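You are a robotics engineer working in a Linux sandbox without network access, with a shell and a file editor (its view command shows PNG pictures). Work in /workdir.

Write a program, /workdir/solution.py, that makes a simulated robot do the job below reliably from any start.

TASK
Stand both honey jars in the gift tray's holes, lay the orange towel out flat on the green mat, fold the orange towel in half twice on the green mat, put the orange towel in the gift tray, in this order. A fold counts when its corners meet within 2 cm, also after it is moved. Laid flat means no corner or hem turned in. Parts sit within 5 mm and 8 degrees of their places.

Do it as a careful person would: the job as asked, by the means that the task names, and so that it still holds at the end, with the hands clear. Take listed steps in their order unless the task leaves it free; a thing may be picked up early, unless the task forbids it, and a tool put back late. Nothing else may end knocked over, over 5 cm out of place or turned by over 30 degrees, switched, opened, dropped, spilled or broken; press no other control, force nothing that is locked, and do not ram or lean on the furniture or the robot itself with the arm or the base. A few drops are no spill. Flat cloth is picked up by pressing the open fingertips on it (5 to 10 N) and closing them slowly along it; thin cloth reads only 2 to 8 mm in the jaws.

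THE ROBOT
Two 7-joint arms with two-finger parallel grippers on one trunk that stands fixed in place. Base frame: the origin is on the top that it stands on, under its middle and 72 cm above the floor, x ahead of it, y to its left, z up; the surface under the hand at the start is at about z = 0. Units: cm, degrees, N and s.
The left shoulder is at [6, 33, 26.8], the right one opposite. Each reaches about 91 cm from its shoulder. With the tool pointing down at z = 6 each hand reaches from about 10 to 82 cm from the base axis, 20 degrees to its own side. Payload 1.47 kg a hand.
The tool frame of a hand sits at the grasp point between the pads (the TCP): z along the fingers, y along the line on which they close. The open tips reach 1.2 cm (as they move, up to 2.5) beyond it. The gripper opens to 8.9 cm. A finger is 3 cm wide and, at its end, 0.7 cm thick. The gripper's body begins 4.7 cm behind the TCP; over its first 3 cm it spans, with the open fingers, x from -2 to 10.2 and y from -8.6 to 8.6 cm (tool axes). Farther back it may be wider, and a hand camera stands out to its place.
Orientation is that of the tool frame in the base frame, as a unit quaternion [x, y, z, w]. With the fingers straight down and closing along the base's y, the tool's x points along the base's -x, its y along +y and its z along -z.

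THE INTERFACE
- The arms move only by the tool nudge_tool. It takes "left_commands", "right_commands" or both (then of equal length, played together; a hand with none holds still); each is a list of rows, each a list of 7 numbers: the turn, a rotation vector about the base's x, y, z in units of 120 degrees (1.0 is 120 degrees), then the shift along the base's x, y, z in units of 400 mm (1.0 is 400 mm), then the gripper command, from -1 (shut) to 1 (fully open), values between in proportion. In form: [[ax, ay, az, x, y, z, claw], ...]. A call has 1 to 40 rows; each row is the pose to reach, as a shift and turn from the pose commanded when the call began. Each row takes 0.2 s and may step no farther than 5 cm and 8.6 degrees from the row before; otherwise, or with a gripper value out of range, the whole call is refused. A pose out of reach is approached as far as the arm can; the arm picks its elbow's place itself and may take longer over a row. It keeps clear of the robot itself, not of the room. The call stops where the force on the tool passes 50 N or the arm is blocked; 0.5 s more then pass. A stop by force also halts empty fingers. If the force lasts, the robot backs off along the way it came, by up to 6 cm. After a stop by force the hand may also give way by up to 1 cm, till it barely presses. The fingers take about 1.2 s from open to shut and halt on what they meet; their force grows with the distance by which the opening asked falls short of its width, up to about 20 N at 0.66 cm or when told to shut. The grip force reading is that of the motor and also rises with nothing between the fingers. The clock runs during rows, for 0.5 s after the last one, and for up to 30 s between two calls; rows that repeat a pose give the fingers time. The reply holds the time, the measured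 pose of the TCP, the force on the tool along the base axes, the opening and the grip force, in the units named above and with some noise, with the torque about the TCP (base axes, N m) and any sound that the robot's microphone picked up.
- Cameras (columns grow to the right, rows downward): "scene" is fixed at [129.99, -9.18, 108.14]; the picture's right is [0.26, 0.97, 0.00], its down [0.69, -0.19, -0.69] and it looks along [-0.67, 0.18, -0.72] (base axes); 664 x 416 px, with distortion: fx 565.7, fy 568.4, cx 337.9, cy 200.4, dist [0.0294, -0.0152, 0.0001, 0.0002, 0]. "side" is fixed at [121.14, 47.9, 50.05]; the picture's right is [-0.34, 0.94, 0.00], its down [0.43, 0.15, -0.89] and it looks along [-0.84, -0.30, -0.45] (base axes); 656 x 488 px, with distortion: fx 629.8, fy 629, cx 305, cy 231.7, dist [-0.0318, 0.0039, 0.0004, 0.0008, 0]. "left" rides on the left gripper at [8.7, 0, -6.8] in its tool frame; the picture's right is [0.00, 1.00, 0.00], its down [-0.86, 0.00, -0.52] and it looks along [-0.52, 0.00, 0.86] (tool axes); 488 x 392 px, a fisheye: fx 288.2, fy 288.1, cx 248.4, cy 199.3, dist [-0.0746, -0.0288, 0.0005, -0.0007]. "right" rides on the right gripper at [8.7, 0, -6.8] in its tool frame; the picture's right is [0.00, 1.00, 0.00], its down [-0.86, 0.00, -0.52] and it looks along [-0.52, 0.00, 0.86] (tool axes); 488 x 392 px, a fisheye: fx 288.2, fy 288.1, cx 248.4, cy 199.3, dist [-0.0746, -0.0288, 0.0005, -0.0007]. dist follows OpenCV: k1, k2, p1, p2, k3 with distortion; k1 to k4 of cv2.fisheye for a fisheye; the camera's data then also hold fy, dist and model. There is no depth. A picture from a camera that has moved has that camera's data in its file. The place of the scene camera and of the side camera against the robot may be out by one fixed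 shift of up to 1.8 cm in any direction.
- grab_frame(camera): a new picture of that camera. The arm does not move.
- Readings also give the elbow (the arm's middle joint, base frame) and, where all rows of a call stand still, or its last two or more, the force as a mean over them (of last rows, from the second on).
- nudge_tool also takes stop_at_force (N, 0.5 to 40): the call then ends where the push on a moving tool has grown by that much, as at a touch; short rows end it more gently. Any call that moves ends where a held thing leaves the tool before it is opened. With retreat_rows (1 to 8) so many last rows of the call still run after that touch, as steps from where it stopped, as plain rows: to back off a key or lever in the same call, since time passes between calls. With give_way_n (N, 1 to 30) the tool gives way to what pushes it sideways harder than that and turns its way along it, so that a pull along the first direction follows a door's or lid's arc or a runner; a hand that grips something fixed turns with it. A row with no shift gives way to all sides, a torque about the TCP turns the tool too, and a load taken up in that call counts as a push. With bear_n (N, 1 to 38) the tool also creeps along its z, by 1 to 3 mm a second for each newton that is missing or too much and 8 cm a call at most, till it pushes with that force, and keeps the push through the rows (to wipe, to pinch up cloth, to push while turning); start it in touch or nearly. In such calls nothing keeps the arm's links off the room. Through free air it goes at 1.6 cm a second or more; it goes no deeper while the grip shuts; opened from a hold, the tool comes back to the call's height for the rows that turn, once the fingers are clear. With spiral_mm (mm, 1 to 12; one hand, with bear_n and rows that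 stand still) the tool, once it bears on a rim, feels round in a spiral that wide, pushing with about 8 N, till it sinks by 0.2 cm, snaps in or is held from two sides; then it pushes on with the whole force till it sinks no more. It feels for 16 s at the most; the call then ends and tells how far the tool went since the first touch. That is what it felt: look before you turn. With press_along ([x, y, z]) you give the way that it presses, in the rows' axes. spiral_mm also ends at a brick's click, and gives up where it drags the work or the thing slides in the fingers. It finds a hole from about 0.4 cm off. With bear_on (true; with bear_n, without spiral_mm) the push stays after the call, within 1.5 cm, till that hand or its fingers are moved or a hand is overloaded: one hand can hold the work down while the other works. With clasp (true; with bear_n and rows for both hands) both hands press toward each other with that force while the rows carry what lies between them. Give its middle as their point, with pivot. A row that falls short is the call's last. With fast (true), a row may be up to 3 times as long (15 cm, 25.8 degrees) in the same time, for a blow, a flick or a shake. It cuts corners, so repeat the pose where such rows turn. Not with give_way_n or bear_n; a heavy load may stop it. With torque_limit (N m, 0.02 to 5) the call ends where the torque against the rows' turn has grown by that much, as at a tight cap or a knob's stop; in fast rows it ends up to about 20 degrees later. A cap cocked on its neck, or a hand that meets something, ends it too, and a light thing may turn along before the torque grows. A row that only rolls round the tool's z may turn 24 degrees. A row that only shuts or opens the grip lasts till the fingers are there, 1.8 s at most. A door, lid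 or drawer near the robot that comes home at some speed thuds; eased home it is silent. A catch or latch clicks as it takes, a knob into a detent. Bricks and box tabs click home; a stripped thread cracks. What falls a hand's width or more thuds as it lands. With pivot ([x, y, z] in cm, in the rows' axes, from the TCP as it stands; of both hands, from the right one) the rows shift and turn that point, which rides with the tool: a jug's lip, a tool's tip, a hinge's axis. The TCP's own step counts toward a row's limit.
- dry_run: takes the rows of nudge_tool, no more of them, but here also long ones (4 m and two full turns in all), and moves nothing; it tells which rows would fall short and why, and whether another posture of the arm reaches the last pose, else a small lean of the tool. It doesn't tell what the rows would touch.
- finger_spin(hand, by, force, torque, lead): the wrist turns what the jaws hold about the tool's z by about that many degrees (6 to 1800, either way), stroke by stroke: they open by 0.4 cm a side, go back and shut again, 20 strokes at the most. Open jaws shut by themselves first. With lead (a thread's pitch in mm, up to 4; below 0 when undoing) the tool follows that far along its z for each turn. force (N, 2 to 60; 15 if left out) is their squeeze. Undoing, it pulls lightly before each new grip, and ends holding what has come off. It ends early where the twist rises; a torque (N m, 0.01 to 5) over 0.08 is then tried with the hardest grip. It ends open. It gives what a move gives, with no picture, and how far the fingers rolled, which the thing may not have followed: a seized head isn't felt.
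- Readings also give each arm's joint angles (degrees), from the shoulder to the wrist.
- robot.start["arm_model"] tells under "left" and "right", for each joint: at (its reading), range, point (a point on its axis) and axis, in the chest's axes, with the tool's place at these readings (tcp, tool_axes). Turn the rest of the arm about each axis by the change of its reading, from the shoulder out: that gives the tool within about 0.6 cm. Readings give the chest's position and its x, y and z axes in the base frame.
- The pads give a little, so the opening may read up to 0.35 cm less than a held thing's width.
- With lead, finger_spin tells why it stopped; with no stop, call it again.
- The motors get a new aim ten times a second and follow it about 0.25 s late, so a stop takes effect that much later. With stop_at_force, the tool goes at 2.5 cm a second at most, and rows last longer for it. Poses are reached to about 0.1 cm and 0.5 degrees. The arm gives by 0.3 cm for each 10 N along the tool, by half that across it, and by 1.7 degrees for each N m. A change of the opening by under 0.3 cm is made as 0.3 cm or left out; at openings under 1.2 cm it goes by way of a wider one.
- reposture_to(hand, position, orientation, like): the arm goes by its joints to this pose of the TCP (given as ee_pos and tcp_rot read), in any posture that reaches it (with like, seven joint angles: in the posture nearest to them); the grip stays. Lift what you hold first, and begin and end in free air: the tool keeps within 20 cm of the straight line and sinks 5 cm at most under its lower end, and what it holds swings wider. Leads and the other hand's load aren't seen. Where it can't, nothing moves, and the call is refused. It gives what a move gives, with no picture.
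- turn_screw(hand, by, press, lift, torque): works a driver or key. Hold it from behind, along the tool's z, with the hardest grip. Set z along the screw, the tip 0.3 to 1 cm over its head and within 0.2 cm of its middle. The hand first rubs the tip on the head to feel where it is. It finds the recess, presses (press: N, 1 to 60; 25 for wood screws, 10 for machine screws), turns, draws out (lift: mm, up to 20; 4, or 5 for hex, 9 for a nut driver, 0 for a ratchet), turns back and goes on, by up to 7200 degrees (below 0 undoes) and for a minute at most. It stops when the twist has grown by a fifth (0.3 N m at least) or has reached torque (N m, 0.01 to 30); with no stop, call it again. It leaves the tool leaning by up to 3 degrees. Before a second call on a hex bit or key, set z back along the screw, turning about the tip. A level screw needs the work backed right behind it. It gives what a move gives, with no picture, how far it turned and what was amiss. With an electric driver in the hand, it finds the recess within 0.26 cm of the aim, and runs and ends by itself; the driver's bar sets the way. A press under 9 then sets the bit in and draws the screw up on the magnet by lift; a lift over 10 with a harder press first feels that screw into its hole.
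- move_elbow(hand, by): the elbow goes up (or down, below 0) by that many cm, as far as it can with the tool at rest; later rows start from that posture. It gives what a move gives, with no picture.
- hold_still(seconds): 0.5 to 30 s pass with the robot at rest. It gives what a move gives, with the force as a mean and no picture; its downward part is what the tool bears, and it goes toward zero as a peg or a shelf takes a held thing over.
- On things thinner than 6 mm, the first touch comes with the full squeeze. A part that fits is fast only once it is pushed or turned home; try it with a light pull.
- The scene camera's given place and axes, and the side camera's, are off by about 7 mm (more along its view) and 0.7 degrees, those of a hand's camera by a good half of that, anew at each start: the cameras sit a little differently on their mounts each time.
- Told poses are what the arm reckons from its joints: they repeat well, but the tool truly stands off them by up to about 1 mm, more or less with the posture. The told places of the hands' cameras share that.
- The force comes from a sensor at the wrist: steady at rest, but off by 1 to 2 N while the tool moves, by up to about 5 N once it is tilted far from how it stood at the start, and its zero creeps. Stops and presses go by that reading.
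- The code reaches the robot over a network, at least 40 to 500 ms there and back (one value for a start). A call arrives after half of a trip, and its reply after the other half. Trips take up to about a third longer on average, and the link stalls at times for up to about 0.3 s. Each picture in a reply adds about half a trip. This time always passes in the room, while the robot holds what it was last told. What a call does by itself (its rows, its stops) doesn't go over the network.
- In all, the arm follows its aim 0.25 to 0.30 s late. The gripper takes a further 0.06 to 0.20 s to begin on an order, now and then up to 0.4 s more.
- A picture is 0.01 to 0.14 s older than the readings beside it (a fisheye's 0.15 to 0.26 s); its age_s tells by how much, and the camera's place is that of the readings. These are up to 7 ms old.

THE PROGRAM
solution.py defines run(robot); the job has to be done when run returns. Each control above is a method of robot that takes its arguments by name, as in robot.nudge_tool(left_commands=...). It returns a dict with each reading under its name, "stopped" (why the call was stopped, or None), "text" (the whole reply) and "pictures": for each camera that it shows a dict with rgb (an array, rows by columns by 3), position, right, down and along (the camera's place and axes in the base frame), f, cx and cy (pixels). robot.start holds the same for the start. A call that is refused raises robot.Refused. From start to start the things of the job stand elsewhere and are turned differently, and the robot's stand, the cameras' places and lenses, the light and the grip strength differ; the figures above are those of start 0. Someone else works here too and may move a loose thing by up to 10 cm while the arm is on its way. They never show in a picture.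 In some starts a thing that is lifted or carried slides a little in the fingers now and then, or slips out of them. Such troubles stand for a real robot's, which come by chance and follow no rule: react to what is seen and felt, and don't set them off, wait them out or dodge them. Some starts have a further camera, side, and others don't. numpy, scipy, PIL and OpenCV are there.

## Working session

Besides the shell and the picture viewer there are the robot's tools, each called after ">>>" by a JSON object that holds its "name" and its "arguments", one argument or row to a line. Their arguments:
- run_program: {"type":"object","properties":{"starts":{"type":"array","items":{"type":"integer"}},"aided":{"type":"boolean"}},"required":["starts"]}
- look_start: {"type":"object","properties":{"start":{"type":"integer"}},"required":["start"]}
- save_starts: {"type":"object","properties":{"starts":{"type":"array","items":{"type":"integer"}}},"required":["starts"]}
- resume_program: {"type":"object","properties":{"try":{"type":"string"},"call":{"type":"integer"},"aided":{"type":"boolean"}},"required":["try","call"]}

Start 0 reads:
time: 0.0
left_ee_pos: [43.56, 33.02, 25.21]
left_tcp_rot: [0.0, 1.0, -0.001, 0.001]
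left_wrist_force: [0.0, 0.0, 0.0]
left_torque: [0.0, 0.0, 0.0]
left_grip_width: 8.89
left_grip_force: 0.1
left_joint angles: [46.9, -26.1, -40.7, 131.6, -17.8, 69.5, -164.4]
left_elbow: [2.2, 42.09, 54.9]
right_ee_pos: [56.19, -3.21, 27.38]
right_tcp_rot: [0.001, 1.0, 0.0, 0.0]
right_wrist_force: [0.0, 0.0, 0.0]
right_torque: [0.0, 0.0, 0.0]
right_grip_width: 8.89
right_grip_force: 0.0
right_joint angles: [7.4, 24.2, 30.5, 81.0, -12.3, 78.2, -141.7]
right_elbow: [21.59, -28.32, 51.69]
chest position: [0.0, 0.02, 26.8]
chest axes: [[1.0, -0.0004, 0.0], [0.0004, 1.0, 0.0], [0.0, 0.0, 1.0]]
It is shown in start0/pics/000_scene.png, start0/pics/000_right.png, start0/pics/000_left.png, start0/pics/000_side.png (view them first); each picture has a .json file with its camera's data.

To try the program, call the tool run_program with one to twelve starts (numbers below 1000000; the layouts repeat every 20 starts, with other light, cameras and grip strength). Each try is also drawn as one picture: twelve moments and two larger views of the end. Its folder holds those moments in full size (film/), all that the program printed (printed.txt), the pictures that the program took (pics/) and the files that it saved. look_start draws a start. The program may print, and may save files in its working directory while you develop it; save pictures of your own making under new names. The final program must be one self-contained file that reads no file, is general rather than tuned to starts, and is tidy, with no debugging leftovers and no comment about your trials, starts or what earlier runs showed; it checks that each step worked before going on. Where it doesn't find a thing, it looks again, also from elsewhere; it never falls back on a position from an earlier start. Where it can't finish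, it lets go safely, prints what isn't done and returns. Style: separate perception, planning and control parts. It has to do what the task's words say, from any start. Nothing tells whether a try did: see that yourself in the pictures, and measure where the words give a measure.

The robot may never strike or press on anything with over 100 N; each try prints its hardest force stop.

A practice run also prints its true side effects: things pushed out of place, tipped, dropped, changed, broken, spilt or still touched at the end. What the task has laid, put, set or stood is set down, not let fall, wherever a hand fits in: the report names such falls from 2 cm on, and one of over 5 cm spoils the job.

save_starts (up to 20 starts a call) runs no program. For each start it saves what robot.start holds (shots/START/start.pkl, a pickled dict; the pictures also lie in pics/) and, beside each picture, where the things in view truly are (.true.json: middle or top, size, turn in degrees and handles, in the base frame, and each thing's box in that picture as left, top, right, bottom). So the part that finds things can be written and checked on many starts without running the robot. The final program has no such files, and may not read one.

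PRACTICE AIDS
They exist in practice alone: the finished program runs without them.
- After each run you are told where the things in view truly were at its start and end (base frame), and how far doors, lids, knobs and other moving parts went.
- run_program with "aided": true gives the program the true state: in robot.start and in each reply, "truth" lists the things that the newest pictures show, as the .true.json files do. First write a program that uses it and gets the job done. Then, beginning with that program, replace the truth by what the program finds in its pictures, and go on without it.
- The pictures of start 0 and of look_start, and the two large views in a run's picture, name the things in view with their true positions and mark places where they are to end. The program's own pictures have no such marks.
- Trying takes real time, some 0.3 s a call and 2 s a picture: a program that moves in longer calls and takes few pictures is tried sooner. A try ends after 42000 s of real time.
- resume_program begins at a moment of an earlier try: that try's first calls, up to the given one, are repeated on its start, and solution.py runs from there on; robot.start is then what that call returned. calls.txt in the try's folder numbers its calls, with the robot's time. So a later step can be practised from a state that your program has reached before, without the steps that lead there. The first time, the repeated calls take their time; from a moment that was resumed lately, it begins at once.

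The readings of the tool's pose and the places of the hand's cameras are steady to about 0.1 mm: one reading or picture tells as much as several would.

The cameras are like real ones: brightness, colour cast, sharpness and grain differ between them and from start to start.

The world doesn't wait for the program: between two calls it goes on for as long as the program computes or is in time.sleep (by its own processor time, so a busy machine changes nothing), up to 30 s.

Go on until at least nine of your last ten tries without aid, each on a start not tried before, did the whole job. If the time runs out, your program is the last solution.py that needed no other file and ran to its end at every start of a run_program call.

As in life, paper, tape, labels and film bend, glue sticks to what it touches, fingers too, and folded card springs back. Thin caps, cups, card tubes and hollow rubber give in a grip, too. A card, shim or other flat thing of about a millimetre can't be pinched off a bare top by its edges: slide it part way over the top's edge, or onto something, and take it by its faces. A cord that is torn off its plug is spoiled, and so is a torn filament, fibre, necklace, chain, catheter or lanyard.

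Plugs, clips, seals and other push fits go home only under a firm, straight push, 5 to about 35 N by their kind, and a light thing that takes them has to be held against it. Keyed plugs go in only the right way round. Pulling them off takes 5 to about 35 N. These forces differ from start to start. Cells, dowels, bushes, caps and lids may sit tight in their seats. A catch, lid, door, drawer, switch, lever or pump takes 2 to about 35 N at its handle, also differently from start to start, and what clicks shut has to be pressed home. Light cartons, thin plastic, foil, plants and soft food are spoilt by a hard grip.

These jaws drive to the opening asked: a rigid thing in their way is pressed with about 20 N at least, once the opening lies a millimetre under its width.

```bash
cd /workdir && ls -laR . | head -50 && cat start0/pics/*.json; nproc; free -g; python3 -c "import cv2, scipy, numpy; print(cv2.__version__, scipy.__version__, numpy.__version__)"
```

```text
.:
total 16
drwxr-xr-x  4 agent agent 4096 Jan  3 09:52 .
drwxr-xr-x 22 root  root  4096 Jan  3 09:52 ..
drwxr-xr-x  2 agent agent 4096 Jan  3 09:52 pics
drwxr-xr-x  3 agent agent 4096 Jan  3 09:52 start0

./pics:
total 8
drwxr-xr-x 2 agent agent 4096 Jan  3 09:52 .
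drwxr-xr-x 4 agent agent 4096 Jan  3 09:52 ..

./start0:
total 12
drwxr-xr-x 3 agent agent 4096 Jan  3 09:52 .
drwxr-xr-x 4 agent agent 4096 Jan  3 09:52 ..
drwxr-xr-x 2 agent agent 4096 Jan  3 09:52 pics

./start0/pics:
total 1388
drwxr-xr-x 2 agent agent   4096 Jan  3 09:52 .
drwxr-xr-x 3 agent agent   4096 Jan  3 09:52 ..
-rw-r--r-- 1 agent agent    272 Jan  1  1970 000_left.json
-rw-r--r-- 1 agent agent 265158 Jan  1  1970 000_left.png
-rw-r--r-- 1 agent agent    272 Jan  1  1970 000_right.json
-rw-r--r-- 1 agent agent 260419 Jan  1  1970 000_right.png
-rw-r--r-- 1 agent agent    271 Jan  1  1970 000_scene.json
-rw-r--r-- 1 agent agent 366191 Jan  1  1970 000_scene.png
-rw-r--r-- 1 agent agent    272 Jan  1  1970 000_side.json
-rw-r--r-- 1 agent agent 498235 Jan  1  1970 000_side.png
{"position": [34.86, 33.01, 31.81], "right": [0.0016, 1.0, -0.0013], "down": [0.8556, -0.0008, 0.5175], "along": [0.5175, -0.0019, -0.8556], "f": 288.2, "cx": 248.4, "cy": 199.3, "fy": 288.1, "dist": [-0.0746, -0.0288, 0.0005, -0.0007], "model": "fisheye", "age_s": 0.175}{"position": [47.52, -3.08, 34.15], "right": [0.0019, 1.0, -0.0005], "down": [0.8567, -0.0014, 0.5159], "along": [0.5159, -0.0016, -0.8567], "f": 288.2, "cx": 248.4, "cy": 199.3, "fy": 288.1, "dist": [-0.0746, -0.0288, 0.0005, -0.0007], "model": "fisheye", "age_s": 0.175}{"position": [129.99, -9.18, 108.14], "right": [0.2586, 0.966, 0.0], "down": [0.6946, -0.186, -0.695], "along": [-0.6713, 0.1797, -0.7191], "f": 565.7, "cx": 337.9, "cy": 200.4, "fy": 568.4, "dist": [0.0294, -0.0152, 0.0001, 0.0002, 0], "model": "radial", "age_s": 0.112}{"position": [121.14, 47.9, 50.05], "right": [-0.3394, 0.9406, 0.0], "down": [0.4269, 0.154, -0.8911], "along": [-0.8382, -0.3024, -0.4539], "f": 629.8, "cx": 305.0, "cy": 231.7, "fy": 629.0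, "dist": [-0.0318, 0.0039, 0.0004, 0.0008, 0], "model": "radial", "age_s": 0.097}2
               total        used        free      shared  buff/cache   available
Mem:               3           0           3           0           0           3
Swap:              0           0           0
4.12.0 1.16.1 2.3.5
```

View /workdir/start0/pics/000_scene.png

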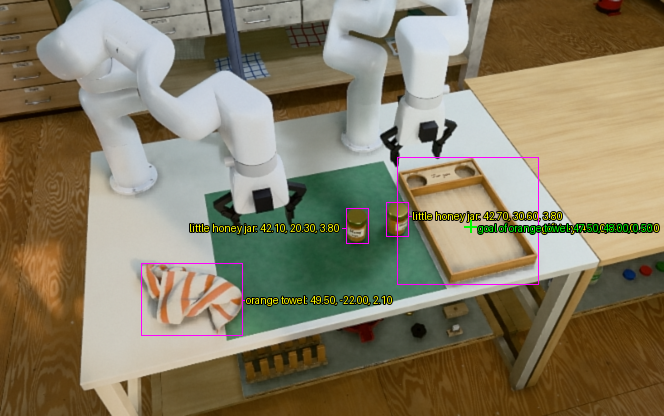

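View /workdir/start0/pics/000_right.png

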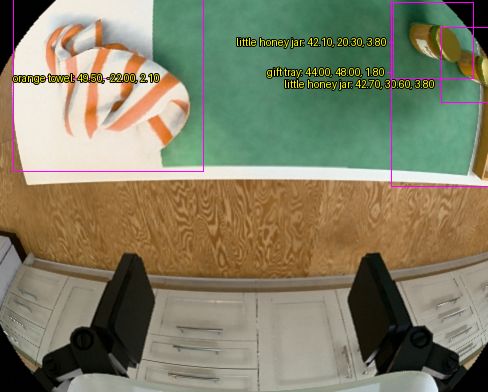

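View /workdir/start0/pics/000_left.png

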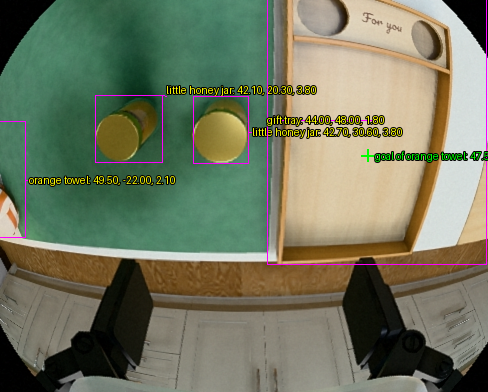

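View /workdir/start0/pics/000_side.png

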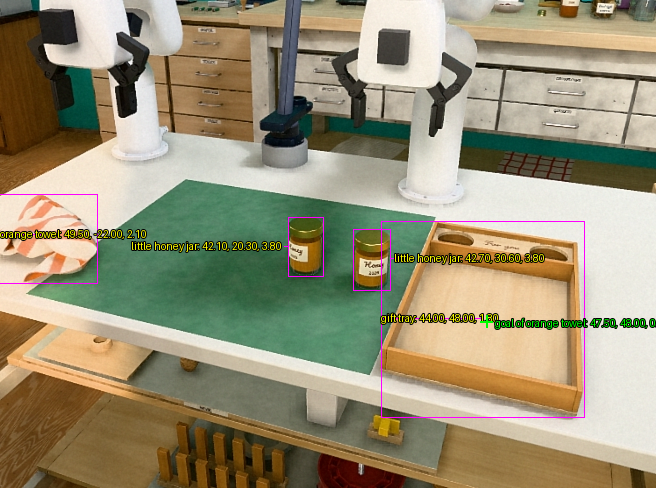

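>>> {"name": "save_starts", "arguments": {
  "starts": [0,1,2,3,4,5,6,7,8,9,10,11,12,13,14,15,16,17,18,19]
}}

```text
shots/0: start.pkl, pics/000_scene.true.json, pics/000_right.true.json, pics/000_left.true.json, pics/000_side.true.json
shots/1: start.pkl, pics/000_scene.true.json, pics/000_right.true.json, pics/000_left.true.json, pics/000_side.true.json
shots/2: start.pkl, pics/000_scene.true.json, pics/000_right.true.json, pics/000_left.true.json, pics/000_side.true.json
shots/3: start.pkl, pics/000_scene.true.json, pics/000_right.true.json, pics/000_left.true.json, pics/000_side.true.json
shots/4: start.pkl, pics/000_scene.true.json, pics/000_right.true.json, pics/000_left.true.json, pics/000_side.true.json
shots/5: start.pkl, pics/000_scene.true.json, pics/000_right.true.json, pics/000_left.true.json, pics/000_side.true.json
shots/6: start.pkl, pics/000_scene.true.json, pics/000_right.true.json, pics/000_left.true.json, pics/000_side.true.json
shots/7: start.pkl, pics/000_scene.true.json, pics/000_right.true.json, pics/000_left.true.json, pics/000_side.true.json
shots/8: start.pkl, pics/000_scene.true.json, pics/000_right.true.json, pics/000_left.true.json, pics/000_side.true.json
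shots/9: start.pkl, pics/000_scene.true.json, pics/000_right.true.json, pics/000_left.true.json, pics/000_side.true.json
shots/10: start.pkl, pics/000_scene.true.json, pics/000_right.true.json, pics/000_left.true.json, pics/000_side.true.json
shots/11: start.pkl, pics/000_scene.true.json, pics/000_right.true.json, pics/000_left.true.json, pics/000_side.true.json
shots/12: start.pkl, pics/000_scene.true.json, pics/000_right.true.json, pics/000_left.true.json, pics/000_side.true.json
shots/13: start.pkl, pics/000_scene.true.json, pics/000_right.true.json, pics/000_left.true.json, pics/000_side.true.json
shots/14: start.pkl, pics/000_scene.true.json, pics/000_right.true.json, pics/000_left.true.json, pics/000_side.true.json
shots/15: start.pkl, pics/000_scene.true.json, pics/000_right.true.json, pics/000_left.true.json, pics/000_side.true.json
shots/16: start.pkl, pics/000_scene.true.json, pics/000_right.true.json, pics/000_left.true.json, pics/000_side.true.json
shots/17: start.pkl, pics/000_scene.true.json, pics/000_right.true.json, pics/000_left.true.json, pics/000_side.true.json
shots/18: start.pkl, pics/000_scene.true.json, pics/000_right.true.json, pics/000_left.true.json, pics/000_side.true.json
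shots/19: start.pkl, pics/000_scene.true.json, pics/000_right.true.json, pics/000_left.true.json, pics/000_side.true.json
```

```bash
cd /workdir && ls shots/0 shots/0/pics; cat shots/0/pics/000_scene.true.json; echo; python3 -c "
import pickle
d=pickle.load(open('shots/0/start.pkl','rb'))
for k,v in d.items():
    if k=='pictures':
        for c,p in v.items(): print(c,{a:(b if a!='rgb' else b.shape) for a,b in p.items()})
    else: print(k,repr(v))
"
python3 - <<'E'
import json
for s in range(20):
    d=json.load(open(f'/workdir/shots/{s}/pics/000_scene.true.json'))
    print(s,json.dumps(d)[:900])
E
```

```text
shots/0:
pics
start.pkl

shots/0/pics:
000_left.json
000_left.png
000_left.true.json
000_right.json
000_right.png
000_right.true.json
000_scene.json
000_scene.png
000_scene.true.json
000_side.json
000_side.png
000_side.true.json
{"time_s": 0.0, "things": [{"name": "little honey jar", "centre": [42.1, 20.3, 3.8], "size": [5.2, 5.2, 7.6], "yaw": 66.0, "tilt": 0, "foot_top_z": [0.0, 7.6], "box": [346, 208, 368, 243]}, {"name": "little honey jar", "centre": [42.7, 30.6, 3.8], "size": [5.2, 5.2, 7.6], "yaw": 115.0, "tilt": 0, "foot_top_z": [0.0, 7.6], "box": [386, 202, 408, 236]}, {"name": "orange towel", "centre": [49.5, -22.0, 2.1], "corners": [[42.9, -31.1, 3.9], [61.4, -16.7, 0.7], [53.9, -10.2, 2.0], [38.7, -31.2, 0.6]], "top_z": 5.6, "own_corners": [[38.7, -31.2, 0.6], [40.2, -22.8, 0.1], [61.4, -16.7, 0.7], [45.2, -26.2, 5.6]], "lies_open": 0.2, "box": [141, 263, 242, 335]}, {"name": "green mat", "top": [40.0, 10.5, 0.0], "size": [51.0, 46.0], "yaw": 90.0}, {"name": "gift tray", "top": [47.5, 48.0, 0.5], "size": [20.4, 27.5], "yaw": 90.0}, {"name": "gift tray", "centre": [44.0, 48.0, 1.8], "size": [22.0, 36.0, 3.6], "yaw": 90.0, "tilt": 0, "foot_top_z": [0.0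, 3.6], "box": [397, 157, 538, 284]}]}
stopped None
text 'time: 0.0\nleft_ee_pos: [43.56, 33.02, 25.21]\nleft_tcp_rot: [0.0, 1.0, -0.001, 0.001]\nleft_wrist_force: [0.0, 0.0, 0.0]\nleft_torque: [0.0, 0.0, 0.0]\nleft_grip_width: 8.89\nleft_grip_force: 0.1\nleft_joint angles: [46.9, -26.1, -40.7, 131.6, -17.8, 69.5, -164.4]\nleft_elbow: [2.2, 42.09, 54.9]\nright_ee_pos: [56.19, -3.21, 27.38]\nright_tcp_rot: [0.001, 1.0, 0.0, 0.0]\nright_wrist_force: [0.0, 0.0, 0.0]\nright_torque: [0.0, 0.0, 0.0]\nright_grip_width: 8.89\nright_grip_force: 0.0\nright_joint angles: [7.4, 24.2, 30.5, 81.0, -12.3, 78.2, -141.7]\nright_elbow: [21.59, -28.32, 51.69]\nchest position: [0.0, 0.02, 26.8]\nchest axes: [[1.0, -0.0004, 0.0], [0.0004, 1.0, 0.0], [0.0, 0.0, 1.0]]'
time 0.0
left_ee_pos [43.56, 33.02, 25.21]
left_tcp_rot [0.0, 1.0, -0.001, 0.001]
left_wrist_force [0.0, 0.0, 0.0]
left_torque [0.0, 0.0, 0.0]
left_grip_width 8.89
left_grip_force 0.1
left_joint angles [46.9, -26.1, -40.7, 131.6, -17.8, 69.5, -164.4]
left_elbow [2.2, 42.09, 54.9]
right_ee_pos [56.19, -3.21, 27.38]
right_tcp_rot [0.001, 1.0, 0.0, 0.0]
right_wrist_force [0.0, 0.0, 0.0]
right_torque [0.0, 0.0, 0.0]
right_grip_width 8.89
right_grip_force 0.0
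right_joint angles [7.4, 24.2, 30.5, 81.0, -12.3, 78.2, -141.7]
right_elbow [21.59, -28.32, 51.69]
chest position [0.0, 0.02, 26.8]
chest axes [[1.0, -0.0004, 0.0], [0.0004, 1.0, 0.0], [0.0, 0.0, 1.0]]
scene {'position': array([129.99,  -9.18, 108.14]), 'right': array([0.2586, 0.966 , 0.    ]), 'down': array([ 0.6946, -0.186 , -0.695 ]), 'along': array([-0.6713,  0.1797, -0.7191]), 'f': 565.7, 'cx': 337.9, 'cy': 200.4, 'fy': 568.4, 'dist': array([ 0.0294, -0.0152,  0.0001,  0.0002,  0.    ]), 'model': 'radial', 'age_s': 0.112, 'rgb': (416, 664, 3)}
right {'position': array([47.52, -3.08, 34.15]), 'right': array([ 1.9e-03,  1.0e+00, -5.0e-04]), 'down': array([ 0.8567, -0.0014,  0.5159]), 'along': array([ 0.5159, -0.0016, -0.8567]), 'f': 288.2, 'cx': 248.4, 'cy': 199.3, 'fy': 288.1, 'dist': array([-0.0746, -0.0288,  0.0005, -0.0007]), 'model': 'fisheye', 'age_s': 0.175, 'rgb': (392, 488, 3)}
left {'position': array([34.86, 33.01, 31.81]), 'right': array([ 0.0016,  1.    , -0.0013]), 'down': array([ 8.556e-01, -8.000e-04,  5.175e-01]), 'along': array([ 0.5175, -0.0019, -0.8556]), 'f': 288.2, 'cx': 248.4, 'cy': 199.3, 'fy': 288.1, 'dist': array([-0.0746, -0.0288,  0.0005, -0.0007]), 'model': 'fisheye', 'age_s': 0.175, 'rgb': (392, 488, 3)}
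side {'position': array([121.14,  47.9 ,  50.05]), 'right': array([-0.3394,  0.9406,  0.    ]), 'down': array([ 0.4269,  0.154 , -0.8911]), 'along': array([-0.8382, -0.3024, -0.4539]), 'f': 629.8, 'cx': 305.0, 'cy': 231.7, 'fy': 629.0, 'dist': array([-0.0318,  0.0039,  0.0004,  0.0008,  0.    ]), 'model': 'radial', 'age_s': 0.097, 'rgb': (488, 656, 3)}
arm_model {'left': {'at': [46.9, -26.1, -40.68, 131.64, -17.78, 69.54, -164.43], 'range': [[-175.0, 175.0], [-116.0, 118.0], [-175.0, 175.0], [-3.0, 181.0], [-175.0, 175.0], [-95.0, 178.0], [-175.0, 175.0]], 'point': [[6.0, 33.0, 0.0], [6.0, 33.0, 0.0], [-2.81, 42.41, 26.32], [2.13, 42.14, 28.07], [36.17, 35.1, 23.09], [36.17, 35.1, 23.09], [43.51, 33.04, 13.4]], 'axis': [[0.0, 0.0, -1.0], [0.7301, 0.6833, 0.0], [0.3006, -0.3212, -0.898], [0.1537, 0.9456, -0.2868], [-0.9032, 0.2522, 0.3474], [0.2687, 0.9632, -0.0006], [-0.0021, 0.0012, 1.0]], 'slides': [False, False, False, False, False, False, False], 'tcp': [43.55, 33.03, -1.58], 'tool_axes': [[-1.0, 0.0004, -0.0021], [0.0004, 1.0, -0.0012], [0.0021, -0.0012, -1.0]]}, 'right': {'at': [7.43, 24.16, 30.48, 81.0, -12.27, 78.15, -141.73], 'range': [[-175.0, 175.0], [-116.0, 118.0], [-175.0, 175.0], [-3.0, 181.0], [-175.0, 175.0], [-95.0, 178.0], [-175.0, 175.0]], 'point': [[6.0, -33.0, 0.0], [6.0, -33.0, 0.0], [17.89, -31.45, 26.74], [21.64, -28.28, 24.89], [50.21, -7.87, 25.26], [50.21, -7.87, 25.26], [56.19, -3.17, 15.55]], 'axis': [[0.0, 0.0, 1.0], [-0.1293, 0.9916, 0.0], [0.4058, 0.0529, 0.9124], [-0.5703, 0.7948, 0.2076], [0.7689, 0.6054, -0.2056], [-0.6187, 0.7856, -0.0005], [0.0001, -0.0005, -1.0]], 'slides': [False, False, False, False, False, False, False], 'tcp': [56.19, -3.18, 0.57], 'tool_axes': [[-1.0, 0.0007, -0.0001], [0.0007, 1.0, -0.0005], [0.0001, -0.0005,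 -1.0]]}}
0 {"time_s": 0.0, "things": [{"name": "little honey jar", "centre": [42.1, 20.3, 3.8], "size": [5.2, 5.2, 7.6], "yaw": 66.0, "tilt": 0, "foot_top_z": [0.0, 7.6], "box": [346, 208, 368, 243]}, {"name": "little honey jar", "centre": [42.7, 30.6, 3.8], "size": [5.2, 5.2, 7.6], "yaw": 115.0, "tilt": 0, "foot_top_z": [0.0, 7.6], "box": [386, 202, 408, 236]}, {"name": "orange towel", "centre": [49.5, -22.0, 2.1], "corners": [[42.9, -31.1, 3.9], [61.4, -16.7, 0.7], [53.9, -10.2, 2.0], [38.7, -31.2, 0.6]], "top_z": 5.6, "own_corners": [[38.7, -31.2, 0.6], [40.2, -22.8, 0.1], [61.4, -16.7, 0.7], [45.2, -26.2, 5.6]], "lies_open": 0.2, "box": [141, 263, 242, 335]}, {"name": "green mat", "top": [40.0, 10.5, 0.0], "size": [51.0, 46.0], "yaw": 90.0}, {"name": "gift tray", "top": [47.5, 48.0, 0.5], "size": [20.4, 27.5], "yaw": 90.0}, {"name": "gift tray", "centre": [44.0, 48.0, 1.8], "size": [22.0, 36.0,
1 {"time_s": 0.0, "things": [{"name": "little honey jar", "centre": [32.7, 19.0, 3.8], "size": [5.2, 5.2, 7.6], "yaw": 65.0, "tilt": 0, "foot_top_z": [0.0, 7.6], "box": [361, 189, 387, 231]}, {"name": "little honey jar", "centre": [39.1, 28.3, 3.8], "size": [5.2, 5.2, 7.6], "yaw": 114.0, "tilt": 0, "foot_top_z": [0.0, 7.6], "box": [412, 182, 439, 224]}, {"name": "orange towel", "centre": [44.5, -22.0, 2.1], "corners": [[37.9, -31.1, 3.9], [56.4, -16.7, 0.7], [48.9, -10.2, 2.0], [33.7, -31.2, 0.6]], "top_z": 5.6, "own_corners": [[33.7, -31.2, 0.6], [35.2, -22.8, 0.1], [56.4, -16.7, 0.7], [40.2, -26.2, 5.6]], "lies_open": 0.2, "box": [161, 330, 340, 417]}, {"name": "green mat", "top": [35.0, 10.5, 0.0], "size": [51.0, 46.0], "yaw": 90.0}, {"name": "gift tray", "top": [42.5, 48.0, 0.5], "size": [20.4, 27.5], "yaw": 90.0}, {"name": "gift tray", "centre": [39.0, 48.0, 1.8], "size":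 [22.0, 36.0,
2 {"time_s": 0.0, "things": [{"name": "little honey jar", "centre": [45.1, 14.2, 3.8], "size": [5.2, 5.2, 7.6], "yaw": 58.0, "tilt": 0, "foot_top_z": [0.0, 7.6], "box": [326, 186, 352, 228]}, {"name": "little honey jar", "centre": [41.0, 26.5, 3.8], "size": [5.2, 5.2, 7.6], "yaw": 93.0, "tilt": 0, "foot_top_z": [0.0, 7.6], "box": [390, 192, 420, 234]}, {"name": "orange towel", "centre": [49.5, -27.0, 2.1], "corners": [[42.9, -36.1, 3.9], [61.4, -21.7, 0.7], [53.9, -15.2, 2.0], [38.7, -36.2, 0.6]], "top_z": 5.6, "own_corners": [[38.7, -36.2, 0.6], [40.2, -27.8, 0.1], [61.4, -21.7, 0.7], [45.2, -31.2, 5.6]], "lies_open": 0.2, "box": [111, 111, 194, 215]}, {"name": "green mat", "top": [40.0, 5.5, 0.0], "size": [51.0, 46.0], "yaw": 90.0}, {"name": "gift tray", "top": [47.5, 43.0, 0.5], "size": [20.4, 27.5], "yaw": 90.0}, {"name": "gift tray", "centre": [44.0, 43.0, 1.8], "size": [22.0, 36.0, 3
3 {"time_s": 0.0, "things": [{"name": "little honey jar", "centre": [41.7, 14.4, 3.8], "size": [5.2, 5.2, 7.6], "yaw": 93.0, "tilt": 0, "foot_top_z": [0.0, 7.6], "box": [306, 201, 335, 244]}, {"name": "little honey jar", "centre": [40.9, 25.3, 3.8], "size": [5.2, 5.2, 7.6], "yaw": 125.0, "tilt": 0, "foot_top_z": [0.0, 7.6], "box": [344, 242, 373, 287]}, {"name": "orange towel", "centre": [49.5, -27.0, 2.1], "corners": [[42.9, -36.1, 3.9], [61.4, -21.7, 0.7], [53.9, -15.2, 2.0], [38.7, -36.2, 0.6]], "top_z": 5.6, "own_corners": [[38.7, -36.2, 0.6], [40.2, -27.8, 0.1], [61.4, -21.7, 0.7], [45.2, -31.2, 5.6]], "lies_open": 0.2, "box": [145, 63, 223, 161]}, {"name": "green mat", "top": [40.0, 5.5, 0.0], "size": [51.0, 46.0], "yaw": 90.0}, {"name": "gift tray", "top": [47.5, 43.0, 0.5], "size": [20.4, 27.5], "yaw": 90.0}, {"name": "gift tray", "centre": [44.0, 43.0, 1.8], "size":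 [22.0, 36.0, 3
4 {"time_s": 0.0, "things": [{"name": "little honey jar", "centre": [43.5, 16.2, 3.8], "size": [5.2, 5.2, 7.6], "yaw": 70.0, "tilt": 0, "foot_top_z": [0.0, 7.6], "box": [360, 212, 391, 260]}, {"name": "little honey jar", "centre": [38.8, 24.8, 3.8], "size": [5.2, 5.2, 7.6], "yaw": 79.0, "tilt": 0, "foot_top_z": [0.0, 7.6], "box": [396, 188, 427, 234]}, {"name": "orange towel", "centre": [49.5, -27.0, 2.1], "corners": [[42.9, -36.1, 3.9], [61.4, -21.7, 0.7], [53.9, -15.2, 2.0], [38.7, -36.2, 0.6]], "top_z": 5.6, "own_corners": [[38.7, -36.2, 0.6], [40.2, -27.8, 0.1], [61.4, -21.7, 0.7], [45.2, -31.2, 5.6]], "lies_open": 0.2, "box": [65, 278, 204, 382]}, {"name": "green mat", "top": [40.0, 5.5, 0.0], "size": [51.0, 46.0], "yaw": 90.0}, {"name": "gift tray", "top": [47.5, 43.0, 0.5], "size": [20.4, 27.5], "yaw": 90.0}, {"name": "gift tray", "centre": [44.0, 43.0, 1.8], "size": [22.0, 36.0, 3.
5 {"time_s": 0.0, "things": [{"name": "little honey jar", "centre": [44.4, 11.8, 3.8], "size": [5.2, 5.2, 7.6], "yaw": 92.0, "tilt": 0, "foot_top_z": [0.0, 7.6], "box": [279, 197, 311, 246]}, {"name": "little honey jar", "centre": [42.7, 20.5, 3.8], "size": [5.2, 5.2, 7.6], "yaw": 116.0, "tilt": 0, "foot_top_z": [0.0, 7.6], "box": [316, 223, 348, 273]}, {"name": "orange towel", "centre": [49.5, -27.0, 2.1], "corners": [[42.9, -36.1, 3.9], [61.4, -21.7, 0.7], [53.9, -15.2, 2.0], [38.7, -36.2, 0.6]], "top_z": 5.6, "own_corners": [[38.7, -36.2, 0.6], [40.2, -27.8, 0.1], [61.4, -21.7, 0.7], [45.2, -31.2, 5.6]], "lies_open": 0.2, "box": [131, 88, 213, 176]}, {"name": "green mat", "top": [40.0, 5.5, 0.0], "size": [51.0, 46.0], "yaw": 90.0}, {"name": "gift tray", "top": [47.5, 43.0, 0.5], "size": [20.4, 27.5], "yaw": 90.0}, {"name": "gift tray", "centre": [44.0, 43.0, 1.8], "size":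 [22.0, 36.0, 3
6 {"time_s": 0.0, "things": [{"name": "little honey jar", "centre": [44.8, 14.8, 3.8], "size": [5.2, 5.2, 7.6], "yaw": 98.0, "tilt": 0, "foot_top_z": [0.0, 7.6], "box": [346, 226, 376, 276]}, {"name": "little honey jar", "centre": [43.4, 23.6, 3.8], "size": [5.2, 5.2, 7.6], "yaw": 61.0, "tilt": 0, "foot_top_z": [0.0, 7.6], "box": [394, 221, 426, 269]}, {"name": "orange towel", "centre": [49.5, -27.0, 2.1], "corners": [[42.9, -36.1, 3.9], [61.4, -21.7, 0.7], [53.9, -15.2, 2.0], [38.7, -36.2, 0.6]], "top_z": 5.6, "own_corners": [[38.7, -36.2, 0.6], [40.2, -27.8, 0.1], [61.4, -21.7, 0.7], [45.2, -31.2, 5.6]], "lies_open": 0.2, "box": [66, 231, 183, 344]}, {"name": "green mat", "top": [40.0, 5.5, 0.0], "size": [51.0, 46.0], "yaw": 90.0}, {"name": "gift tray", "top": [47.5, 43.0, 0.5], "size": [20.4, 27.5], "yaw": 90.0}, {"name": "gift tray", "centre": [44.0, 43.0, 1.8], "size": [22.0, 36.0, 3.
7 {"time_s": 0.0, "things": [{"name": "little honey jar", "centre": [20.7, 20.6, 3.8], "size": [5.2, 5.2, 7.6], "yaw": 114.0, "tilt": 0, "foot_top_z": [0.0, 7.6], "box": [297, 191, 313, 217]}, {"name": "little honey jar", "centre": [23.7, 31.7, 3.8], "size": [5.2, 5.2, 7.6], "yaw": 69.0, "tilt": 0, "foot_top_z": [0.0, 7.6], "box": [324, 210, 341, 238]}, {"name": "orange towel", "centre": [29.5, -17.0, 2.1], "corners": [[22.9, -26.1, 3.9], [41.4, -11.7, 0.7], [33.9, -5.2, 2.0], [18.7, -26.2, 0.6]], "top_z": 5.6, "own_corners": [[18.7, -26.2, 0.6], [20.3, -17.8, 0.1], [41.4, -11.7, 0.7], [25.2, -21.2, 5.6]], "lies_open": 0.2, "box": [161, 157, 216, 224]}, {"name": "green mat", "top": [20.0, 15.5, 0.0], "size": [51.0, 46.0], "yaw": 90.0}, {"name": "gift tray", "top": [27.5, 53.0, 0.5], "size": [20.4, 27.5], "yaw": 90.0}, {"name": "gift tray", "centre": [24.0, 53.0, 1.8], "size":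 [22.0, 36.0, 
8 {"time_s": 0.0, "things": [{"name": "little honey jar", "centre": [33.8, 18.6, 3.8], "size": [5.2, 5.2, 7.6], "yaw": 128.0, "tilt": 0, "foot_top_z": [0.0, 7.6], "box": [302, 186, 325, 224]}, {"name": "little honey jar", "centre": [35.5, 29.6, 3.8], "size": [5.2, 5.2, 7.6], "yaw": 92.0, "tilt": 0, "foot_top_z": [0.0, 7.6], "box": [298, 163, 319, 195]}, {"name": "orange towel", "centre": [44.5, -22.0, 2.1], "corners": [[37.9, -31.1, 3.9], [56.4, -16.7, 0.7], [48.9, -10.2, 2.0], [33.7, -31.2, 0.6]], "top_z": 5.6, "own_corners": [[33.7, -31.2, 0.6], [35.2, -22.8, 0.1], [56.4, -16.7, 0.7], [40.2, -26.2, 5.6]], "lies_open": 0.2, "box": [383, 277, 486, 395]}, {"name": "green mat", "top": [35.0, 10.5, 0.0], "size": [51.0, 46.0], "yaw": 90.0}, {"name": "gift tray", "top": [42.5, 48.0, 0.5], "size": [20.4, 27.5], "yaw": 90.0}, {"name": "gift tray", "centre": [39.0, 48.0, 1.8], "size": [22.0, 36.0,
9 {"time_s": 0.0, "things": [{"name": "little honey jar", "centre": [31.9, 21.9, 3.8], "size": [5.2, 5.2, 7.6], "yaw": 71.0, "tilt": 0, "foot_top_z": [0.0, 7.6], "box": [329, 190, 358, 236]}, {"name": "little honey jar", "centre": [35.3, 31.6, 3.8], "size": [5.2, 5.2, 7.6], "yaw": 54.0, "tilt": 0, "foot_top_z": [0.0, 7.6], "box": [376, 214, 408, 262]}, {"name": "orange towel", "centre": [39.5, -17.0, 2.1], "corners": [[32.9, -26.1, 3.9], [51.4, -11.7, 0.7], [43.9, -5.2, 2.0], [28.7, -26.2, 0.6]], "top_z": 5.6, "own_corners": [[28.7, -26.2, 0.6], [30.3, -17.8, 0.1], [51.4, -11.7, 0.7], [35.2, -21.2, 5.6]], "lies_open": 0.2, "box": [85, 161, 185, 269]}, {"name": "green mat", "top": [30.0, 15.5, 0.0], "size": [51.0, 46.0], "yaw": 90.0}, {"name": "gift tray", "top": [37.5, 53.0, 0.5], "size": [20.4, 27.5], "yaw": 90.0}, {"name": "gift tray", "centre": [34.0, 53.0, 1.8], "size":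 [22.0, 36.0, 3.
10 {"time_s": 0.0, "things": [{"name": "little honey jar", "centre": [35.6, 19.3, 3.8], "size": [5.2, 5.2, 7.6], "yaw": 72.0, "tilt": 0, "foot_top_z": [0.0, 7.6], "box": [343, 171, 369, 215]}, {"name": "little honey jar", "centre": [34.8, 32.1, 3.8], "size": [5.2, 5.2, 7.6], "yaw": 77.0, "tilt": 0, "foot_top_z": [0.0, 7.6], "box": [403, 188, 434, 233]}, {"name": "orange towel", "centre": [44.5, -22.0, 2.1], "corners": [[37.9, -31.1, 3.9], [56.4, -16.7, 0.7], [48.9, -10.2, 2.0], [33.7, -31.2, 0.6]], "top_z": 5.6, "own_corners": [[33.7, -31.2, 0.6], [35.2, -22.8, 0.1], [56.4, -16.7, 0.7], [40.2, -26.2, 5.6]], "lies_open": 0.2, "box": [117, 127, 200, 218]}, {"name": "green mat", "top": [35.0, 10.5, 0.0], "size": [51.0, 46.0], "yaw": 90.0}, {"name": "gift tray", "top": [42.5, 48.0, 0.5], "size": [20.4, 27.5], "yaw": 90.0}, {"name": "gift tray", "centre": [39.0, 48.0, 1.8], "size": [22.0, 36.0, 
11 {"time_s": 0.0, "things": [{"name": "little honey jar", "centre": [34.2, 24.0, 3.8], "size": [5.2, 5.2, 7.6], "yaw": 64.0, "tilt": 0, "foot_top_z": [0.0, 7.6], "box": [344, 188, 373, 234]}, {"name": "little honey jar", "centre": [38.9, 32.5, 3.8], "size": [5.2, 5.2, 7.6], "yaw": 115.0, "tilt": 0, "foot_top_z": [0.0, 7.6], "box": [387, 211, 420, 259]}, {"name": "orange towel", "centre": [44.5, -17.0, 2.1], "corners": [[37.9, -26.1, 3.9], [56.4, -11.7, 0.7], [48.9, -5.2, 2.0], [33.7, -26.2, 0.6]], "top_z": 5.6, "own_corners": [[33.7, -26.2, 0.6], [35.3, -17.8, 0.1], [56.4, -11.7, 0.7], [40.2, -21.2, 5.6]], "lies_open": 0.2, "box": [74, 191, 184, 303]}, {"name": "green mat", "top": [35.0, 15.5, 0.0], "size": [51.0, 46.0], "yaw": 90.0}, {"name": "gift tray", "top": [42.5, 53.0, 0.5], "size": [20.4, 27.5], "yaw": 90.0}, {"name": "gift tray", "centre": [39.0, 53.0, 1.8],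 "size": [22.0, 36.0, 3
12 {"time_s": 0.0, "things": [{"name": "little honey jar", "centre": [43.3, 15.0, 3.8], "size": [5.2, 5.2, 7.6], "yaw": 74.0, "tilt": 0, "foot_top_z": [0.0, 7.6], "box": [332, 180, 356, 219]}, {"name": "little honey jar", "centre": [38.2, 25.1, 3.8], "size": [5.2, 5.2, 7.6], "yaw": 78.0, "tilt": 0, "foot_top_z": [0.0, 7.6], "box": [382, 182, 409, 222]}, {"name": "orange towel", "centre": [49.5, -27.0, 2.1], "corners": [[42.9, -36.1, 3.9], [61.4, -21.7, 0.7], [53.9, -15.2, 2.0], [38.7, -36.2, 0.6]], "top_z": 5.6, "own_corners": [[38.7, -36.2, 0.6], [40.2, -27.8, 0.1], [61.4, -21.7, 0.7], [45.2, -31.2, 5.6]], "lies_open": 0.2, "box": [148, 119, 216, 196]}, {"name": "green mat", "top": [40.0, 5.5, 0.0], "size": [51.0, 46.0], "yaw": 90.0}, {"name": "gift tray", "top": [47.5, 43.0, 0.5], "size": [20.4, 27.5], "yaw": 90.0}, {"name": "gift tray", "centre": [44.0, 43.0, 1.8], "size": [22.0, 36.0, 3
13 {"time_s": 0.0, "things": [{"name": "little honey jar", "centre": [33.6, 19.1, 3.8], "size": [5.2, 5.2, 7.6], "yaw": 96.0, "tilt": 0, "foot_top_z": [0.0, 7.6], "box": [340, 210, 362, 246]}, {"name": "little honey jar", "centre": [36.2, 29.7, 3.8], "size": [5.2, 5.2, 7.6], "yaw": 122.0, "tilt": 0, "foot_top_z": [0.0, 7.6], "box": [383, 205, 405, 241]}, {"name": "orange towel", "centre": [44.5, -22.0, 2.1], "corners": [[37.9, -31.1, 3.9], [56.4, -16.7, 0.7], [48.9, -10.2, 2.0], [33.7, -31.2, 0.6]], "top_z": 5.6, "own_corners": [[33.7, -31.2, 0.6], [35.3, -22.8, 0.1], [56.4, -16.7, 0.7], [40.3, -26.1, 5.6]], "lies_open": 0.2, "box": [143, 289, 260, 346]}, {"name": "green mat", "top": [35.0, 10.5, 0.0], "size": [51.0, 46.0], "yaw": 90.0}, {"name": "gift tray", "top": [42.4, 48.0, 0.5], "size": [20.4, 27.5], "yaw": 90.0}, {"name": "gift tray", "centre": [39.0, 48.0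, 1.8], "size": [22.0, 36.0,
14 {"time_s": 0.0, "things": [{"name": "little honey jar", "centre": [32.8, 25.5, 3.8], "size": [5.2, 5.2, 7.6], "yaw": 64.0, "tilt": 0, "foot_top_z": [0.0, 7.6], "box": [352, 201, 380, 248]}, {"name": "little honey jar", "centre": [39.9, 36.0, 3.8], "size": [5.2, 5.2, 7.6], "yaw": 54.0, "tilt": 0, "foot_top_z": [0.0, 7.6], "box": [413, 224, 445, 273]}, {"name": "orange towel", "centre": [44.5, -17.0, 2.1], "corners": [[37.9, -26.1, 3.9], [56.4, -11.7, 0.7], [48.9, -5.2, 2.0], [33.7, -26.2, 0.6]], "top_z": 5.6, "own_corners": [[33.7, -26.2, 0.6], [35.3, -17.8, 0.1], [56.4, -11.7, 0.7], [40.2, -21.2, 5.6]], "lies_open": 0.2, "box": [75, 251, 194, 358]}, {"name": "green mat", "top": [35.0, 15.5, 0.0], "size": [51.0, 46.0], "yaw": 90.0}, {"name": "gift tray", "top": [42.5, 53.0, 0.5], "size": [20.4, 27.5], "yaw": 90.0}, {"name": "gift tray", "centre": [39.0, 53.0, 1.8], "size": [22.0, 36.0, 3.
15 {"time_s": 0.0, "things": [{"name": "little honey jar", "centre": [41.4, 16.6, 3.8], "size": [5.2, 5.2, 7.6], "yaw": 103.0, "tilt": 0, "foot_top_z": [0.0, 7.6], "box": [368, 204, 398, 252]}, {"name": "little honey jar", "centre": [39.2, 25.0, 3.8], "size": [5.2, 5.2, 7.6], "yaw": 66.0, "tilt": 0, "foot_top_z": [0.0, 7.6], "box": [401, 187, 432, 234]}, {"name": "orange towel", "centre": [49.5, -27.0, 2.1], "corners": [[42.9, -36.1, 3.9], [61.4, -21.7, 0.7], [53.9, -15.2, 2.0], [38.7, -36.2, 0.6]], "top_z": 5.6, "own_corners": [[38.7, -36.2, 0.6], [40.2, -27.8, 0.1], [61.4, -21.7, 0.7], [45.2, -31.2, 5.6]], "lies_open": 0.2, "box": [75, 303, 231, 398]}, {"name": "green mat", "top": [40.0, 5.5, 0.0], "size": [51.0, 46.0], "yaw": 90.0}, {"name": "gift tray", "top": [47.5, 43.0, 0.5], "size": [20.4, 27.5], "yaw": 90.0}, {"name": "gift tray", "centre": [44.0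, 43.0, 1.8], "size": [22.0, 36.0, 3
16 {"time_s": 0.0, "things": [{"name": "little honey jar", "centre": [20.8, 20.2, 3.8], "size": [5.2, 5.2, 7.6], "yaw": 124.0, "tilt": 0, "foot_top_z": [0.0, 7.6], "box": [281, 165, 307, 207]}, {"name": "little honey jar", "centre": [23.8, 37.1, 3.8], "size": [5.2, 5.2, 7.6], "yaw": 96.0, "tilt": 0, "foot_top_z": [0.0, 7.6], "box": [343, 195, 369, 240]}, {"name": "orange towel", "centre": [29.5, -17.0, 2.1], "corners": [[22.9, -26.1, 3.9], [41.4, -11.7, 0.7], [33.9, -5.2, 2.0], [18.7, -26.2, 0.6]], "top_z": 5.6, "own_corners": [[18.7, -26.2, 0.6], [20.3, -17.8, 0.1], [41.4, -11.7, 0.7], [25.2, -21.2, 5.6]], "lies_open": 0.2, "box": [102, 134, 172, 204]}, {"name": "green mat", "top": [20.0, 15.5, 0.0], "size": [51.0, 46.0], "yaw": 90.0}, {"name": "gift tray", "top": [27.5, 53.0, 0.5], "size": [20.4, 27.5], "yaw": 90.0}, {"name": "gift tray", "centre": [24.0, 53.0, 1.8], "size": [22.0, 36.0, 
17 {"time_s": 0.0, "things": [{"name": "little honey jar", "centre": [18.4, 22.1, 3.8], "size": [5.2, 5.2, 7.6], "yaw": 60.0, "tilt": 0, "foot_top_z": [0.0, 7.6], "box": [330, 209, 358, 256]}, {"name": "little honey jar", "centre": [24.8, 31.5, 3.8], "size": [5.2, 5.2, 7.6], "yaw": 77.0, "tilt": 0, "foot_top_z": [0.0, 7.6], "box": [387, 223, 420, 272]}, {"name": "orange towel", "centre": [29.5, -17.0, 2.1], "corners": [[22.9, -26.1, 3.9], [41.4, -11.7, 0.7], [33.9, -5.2, 2.0], [18.7, -26.2, 0.6]], "top_z": 5.6, "own_corners": [[18.7, -26.2, 0.6], [20.3, -17.8, 0.1], [41.4, -11.7, 0.7], [25.2, -21.2, 5.6]], "lies_open": 0.2, "box": [57, 283, 198, 389]}, {"name": "green mat", "top": [20.0, 15.5, 0.0], "size": [51.0, 46.0], "yaw": 90.0}, {"name": "gift tray", "top": [27.5, 53.0, 0.5], "size": [20.4, 27.5], "yaw": 90.0}, {"name": "gift tray", "centre":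 [24.0, 53.0, 1.8], "size": [22.0, 36.0, 3.
18 {"time_s": 0.0, "things": [{"name": "little honey jar", "centre": [32.9, 20.7, 3.8], "size": [5.2, 5.2, 7.6], "yaw": 115.0, "tilt": 0, "foot_top_z": [0.0, 7.6], "box": [359, 186, 382, 220]}, {"name": "little honey jar", "centre": [33.3, 29.1, 3.8], "size": [5.2, 5.2, 7.6], "yaw": 80.0, "tilt": 0, "foot_top_z": [0.0, 7.6], "box": [391, 198, 414, 232]}, {"name": "orange towel", "centre": [44.5, -22.0, 2.1], "corners": [[37.9, -31.1, 3.9], [56.4, -16.7, 0.7], [48.9, -10.2, 2.0], [33.7, -31.2, 0.6]], "top_z": 5.6, "own_corners": [[33.7, -31.2, 0.6], [35.2, -22.8, 0.1], [56.4, -16.7, 0.7], [40.2, -26.2, 5.6]], "lies_open": 0.2, "box": [160, 150, 232, 238]}, {"name": "green mat", "top": [35.0, 10.5, 0.0], "size": [51.0, 46.0], "yaw": 90.0}, {"name": "gift tray", "top": [42.5, 48.0, 0.5], "size": [20.4, 27.5], "yaw": 90.0}, {"name": "gift tray", "centre": [39.0, 48.0, 1.8], "size": [22.0, 36.0,
19 {"time_s": 0.0, "things": [{"name": "little honey jar", "centre": [30.2, 20.6, 3.8], "size": [5.2, 5.2, 7.6], "yaw": 126.0, "tilt": 0, "foot_top_z": [0.0, 7.6], "box": [321, 167, 347, 209]}, {"name": "little honey jar", "centre": [28.6, 34.8, 3.8], "size": [5.2, 5.2, 7.6], "yaw": 96.0, "tilt": 0, "foot_top_z": [0.0, 7.6], "box": [388, 182, 417, 225]}, {"name": "orange towel", "centre": [39.5, -17.0, 2.1], "corners": [[32.9, -26.1, 3.9], [51.4, -11.7, 0.7], [43.9, -5.2, 2.0], [28.7, -26.2, 0.6]], "top_z": 5.6, "own_corners": [[28.7, -26.2, 0.6], [30.3, -17.8, 0.1], [51.4, -11.7, 0.7], [35.3, -21.1, 5.6]], "lies_open": 0.2, "box": [119, 131, 198, 217]}, {"name": "green mat", "top": [30.0, 15.5, 0.0], "size": [51.0, 46.0], "yaw": 90.0}, {"name": "gift tray", "top": [37.4, 53.0, 0.5], "size": [20.4, 27.5], "yaw": 90.0}, {"name": "gift tray",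 "centre": [34.0, 53.0, 1.8], "size": [22.0, 36.0, 
```

```bash
cd /workdir && mkdir -p dev && python3 - <<'E'
import pickle,cv2,numpy as np
for part in range(2):
    ims=[]
    for s in range(part*10,part*10+10):
        d=pickle.load(open(f'shots/{s}/start.pkl','rb'))
        im=d['pictures']['scene']['rgb'][:,:,::-1].copy()
        print(s,im.shape,np.round(d['pictures']['scene']['position'],1),d['pictures']['scene']['f'],list(d['pictures']),d['left_ee_pos'],d['right_ee_pos'])
        im=cv2.resize(im,(640,400))
        cv2.putText(im,str(s),(5,25),0,1,(0,0,255),2)
        ims.append(im)
    ims+= [ims[0]*0]*2
    cv2.imwrite(f'dev/all{part}.png',np.vstack([np.hstack(ims[i*3:i*3+3]) for i in range(4)]))
E
```

```text
0 (416, 664, 3) [130.   -9.2 108.1] 565.7 ['scene', 'right', 'left', 'side'] [43.56, 33.02, 25.21] [56.19, -3.21, 27.38]
1 (416, 664, 3) [ 87.9 -47.3  68. ] 514.4 ['scene', 'right', 'left', 'side'] [39.62, 34.17, 27.48] [46.24, -1.45, 28.69]
2 (416, 664, 3) [95.2 37.  89.5] 508.2 ['scene', 'right', 'left', 'side'] [33.0, 21.21, 35.16] [38.44, -7.3, 30.7]
3 (416, 664, 3) [68.9 60.3 92.5] 549.5 ['scene', 'right', 'left', 'side'] [35.08, 17.43, 34.89] [38.06, -9.29, 30.43]
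4 (416, 664, 3) [111.7  -8.2  77. ] 562.5 ['scene', 'right', 'left', 'side'] [47.18, 25.05, 24.22] [44.7, -12.06, 26.6]
5 (416, 664, 3) [78.8 71.  78. ] 556.9 ['scene', 'right', 'left', 'side'] [40.02, 23.27, 28.3] [44.63, -12.22, 27.5]
6 (416, 664, 3) [110.8  12.7  80.2] 565.7 ['scene', 'right', 'left', 'side'] [38.94, 25.01, 32.39] [45.58, -8.04, 26.29]
7 (416, 664, 3) [116.   74.8 144.7] 565.7 ['scene', 'right', 'left', 'side'] [18.71, 70.98, 31.66] [45.48, 8.51, 27.22]
8 (416, 664, 3) [ 12.1 -68.7  64.5] 462.9 ['scene', 'right', 'left', 'side'] [47.82, 46.25, 34.95] [38.63, -6.34, 31.88]
9 (416, 664, 3) [97.2 38.6 80.9] 548.5 ['scene', 'right', 'left', 'side'] [39.99, 50.05, 29.72] [38.97, 3.76, 30.15]
10 (416, 664, 3) [102.   46.7  75.3] 502.8 ['scene', 'right', 'left', 'side'] [42.18, 36.92, 26.8] [38.46, -7.07, 29.4]
11 (416, 664, 3) [103.   29.6  82.2] 565.7 ['scene', 'right', 'left', 'side'] [41.85, 45.7, 24.97] [39.03, -3.23, 29.89]
12 (416, 664, 3) [101.6  49.9  76.5] 452.8 ['scene', 'right', 'left', 'side'] [40.77, 22.02, 27.59] [37.45, -11.43, 34.48]
13 (416, 664, 3) [136.5 -31.7  83.7] 565.7 ['scene', 'right', 'left', 'side'] [43.49, 38.39, 30.03] [38.82, -5.06, 32.64]
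14 (416, 664, 3) [108.4  14.2  76.5] 564.0 ['scene', 'right', 'left', 'side'] [42.67, 47.71, 28.72] [46.25, 1.21, 30.98]
15 (416, 664, 3) [111.6 -20.7  72.1] 564.8 ['scene', 'right', 'left', 'side'] [38.66, 25.45, 31.58] [44.85, -11.59, 24.95]
16 (416, 664, 3) [91.1 73.8 63.7] 490.5 ['scene', 'right', 'left', 'side'] [6.89, 73.02, 30.24] [53.77, 0.67, 26.51]
17 (416, 664, 3) [94.1  1.2 74.6] 560.7 ['scene', 'right', 'left', 'side'] [35.03, 48.26, 35.07] [46.21, 2.52, 32.09]
18 (416, 664, 3) [110.4  43.9 118.9] 565.7 ['scene', 'right', 'left', 'side'] [34.53, 30.81, 34.52] [45.35, -9.34, 27.33]
19 (416, 664, 3) [98.1 54.7 72. ] 494.5 ['scene', 'right', 'left', 'side'] [47.12, 47.1, 31.24] [46.29, -1.05, 31.77]
```

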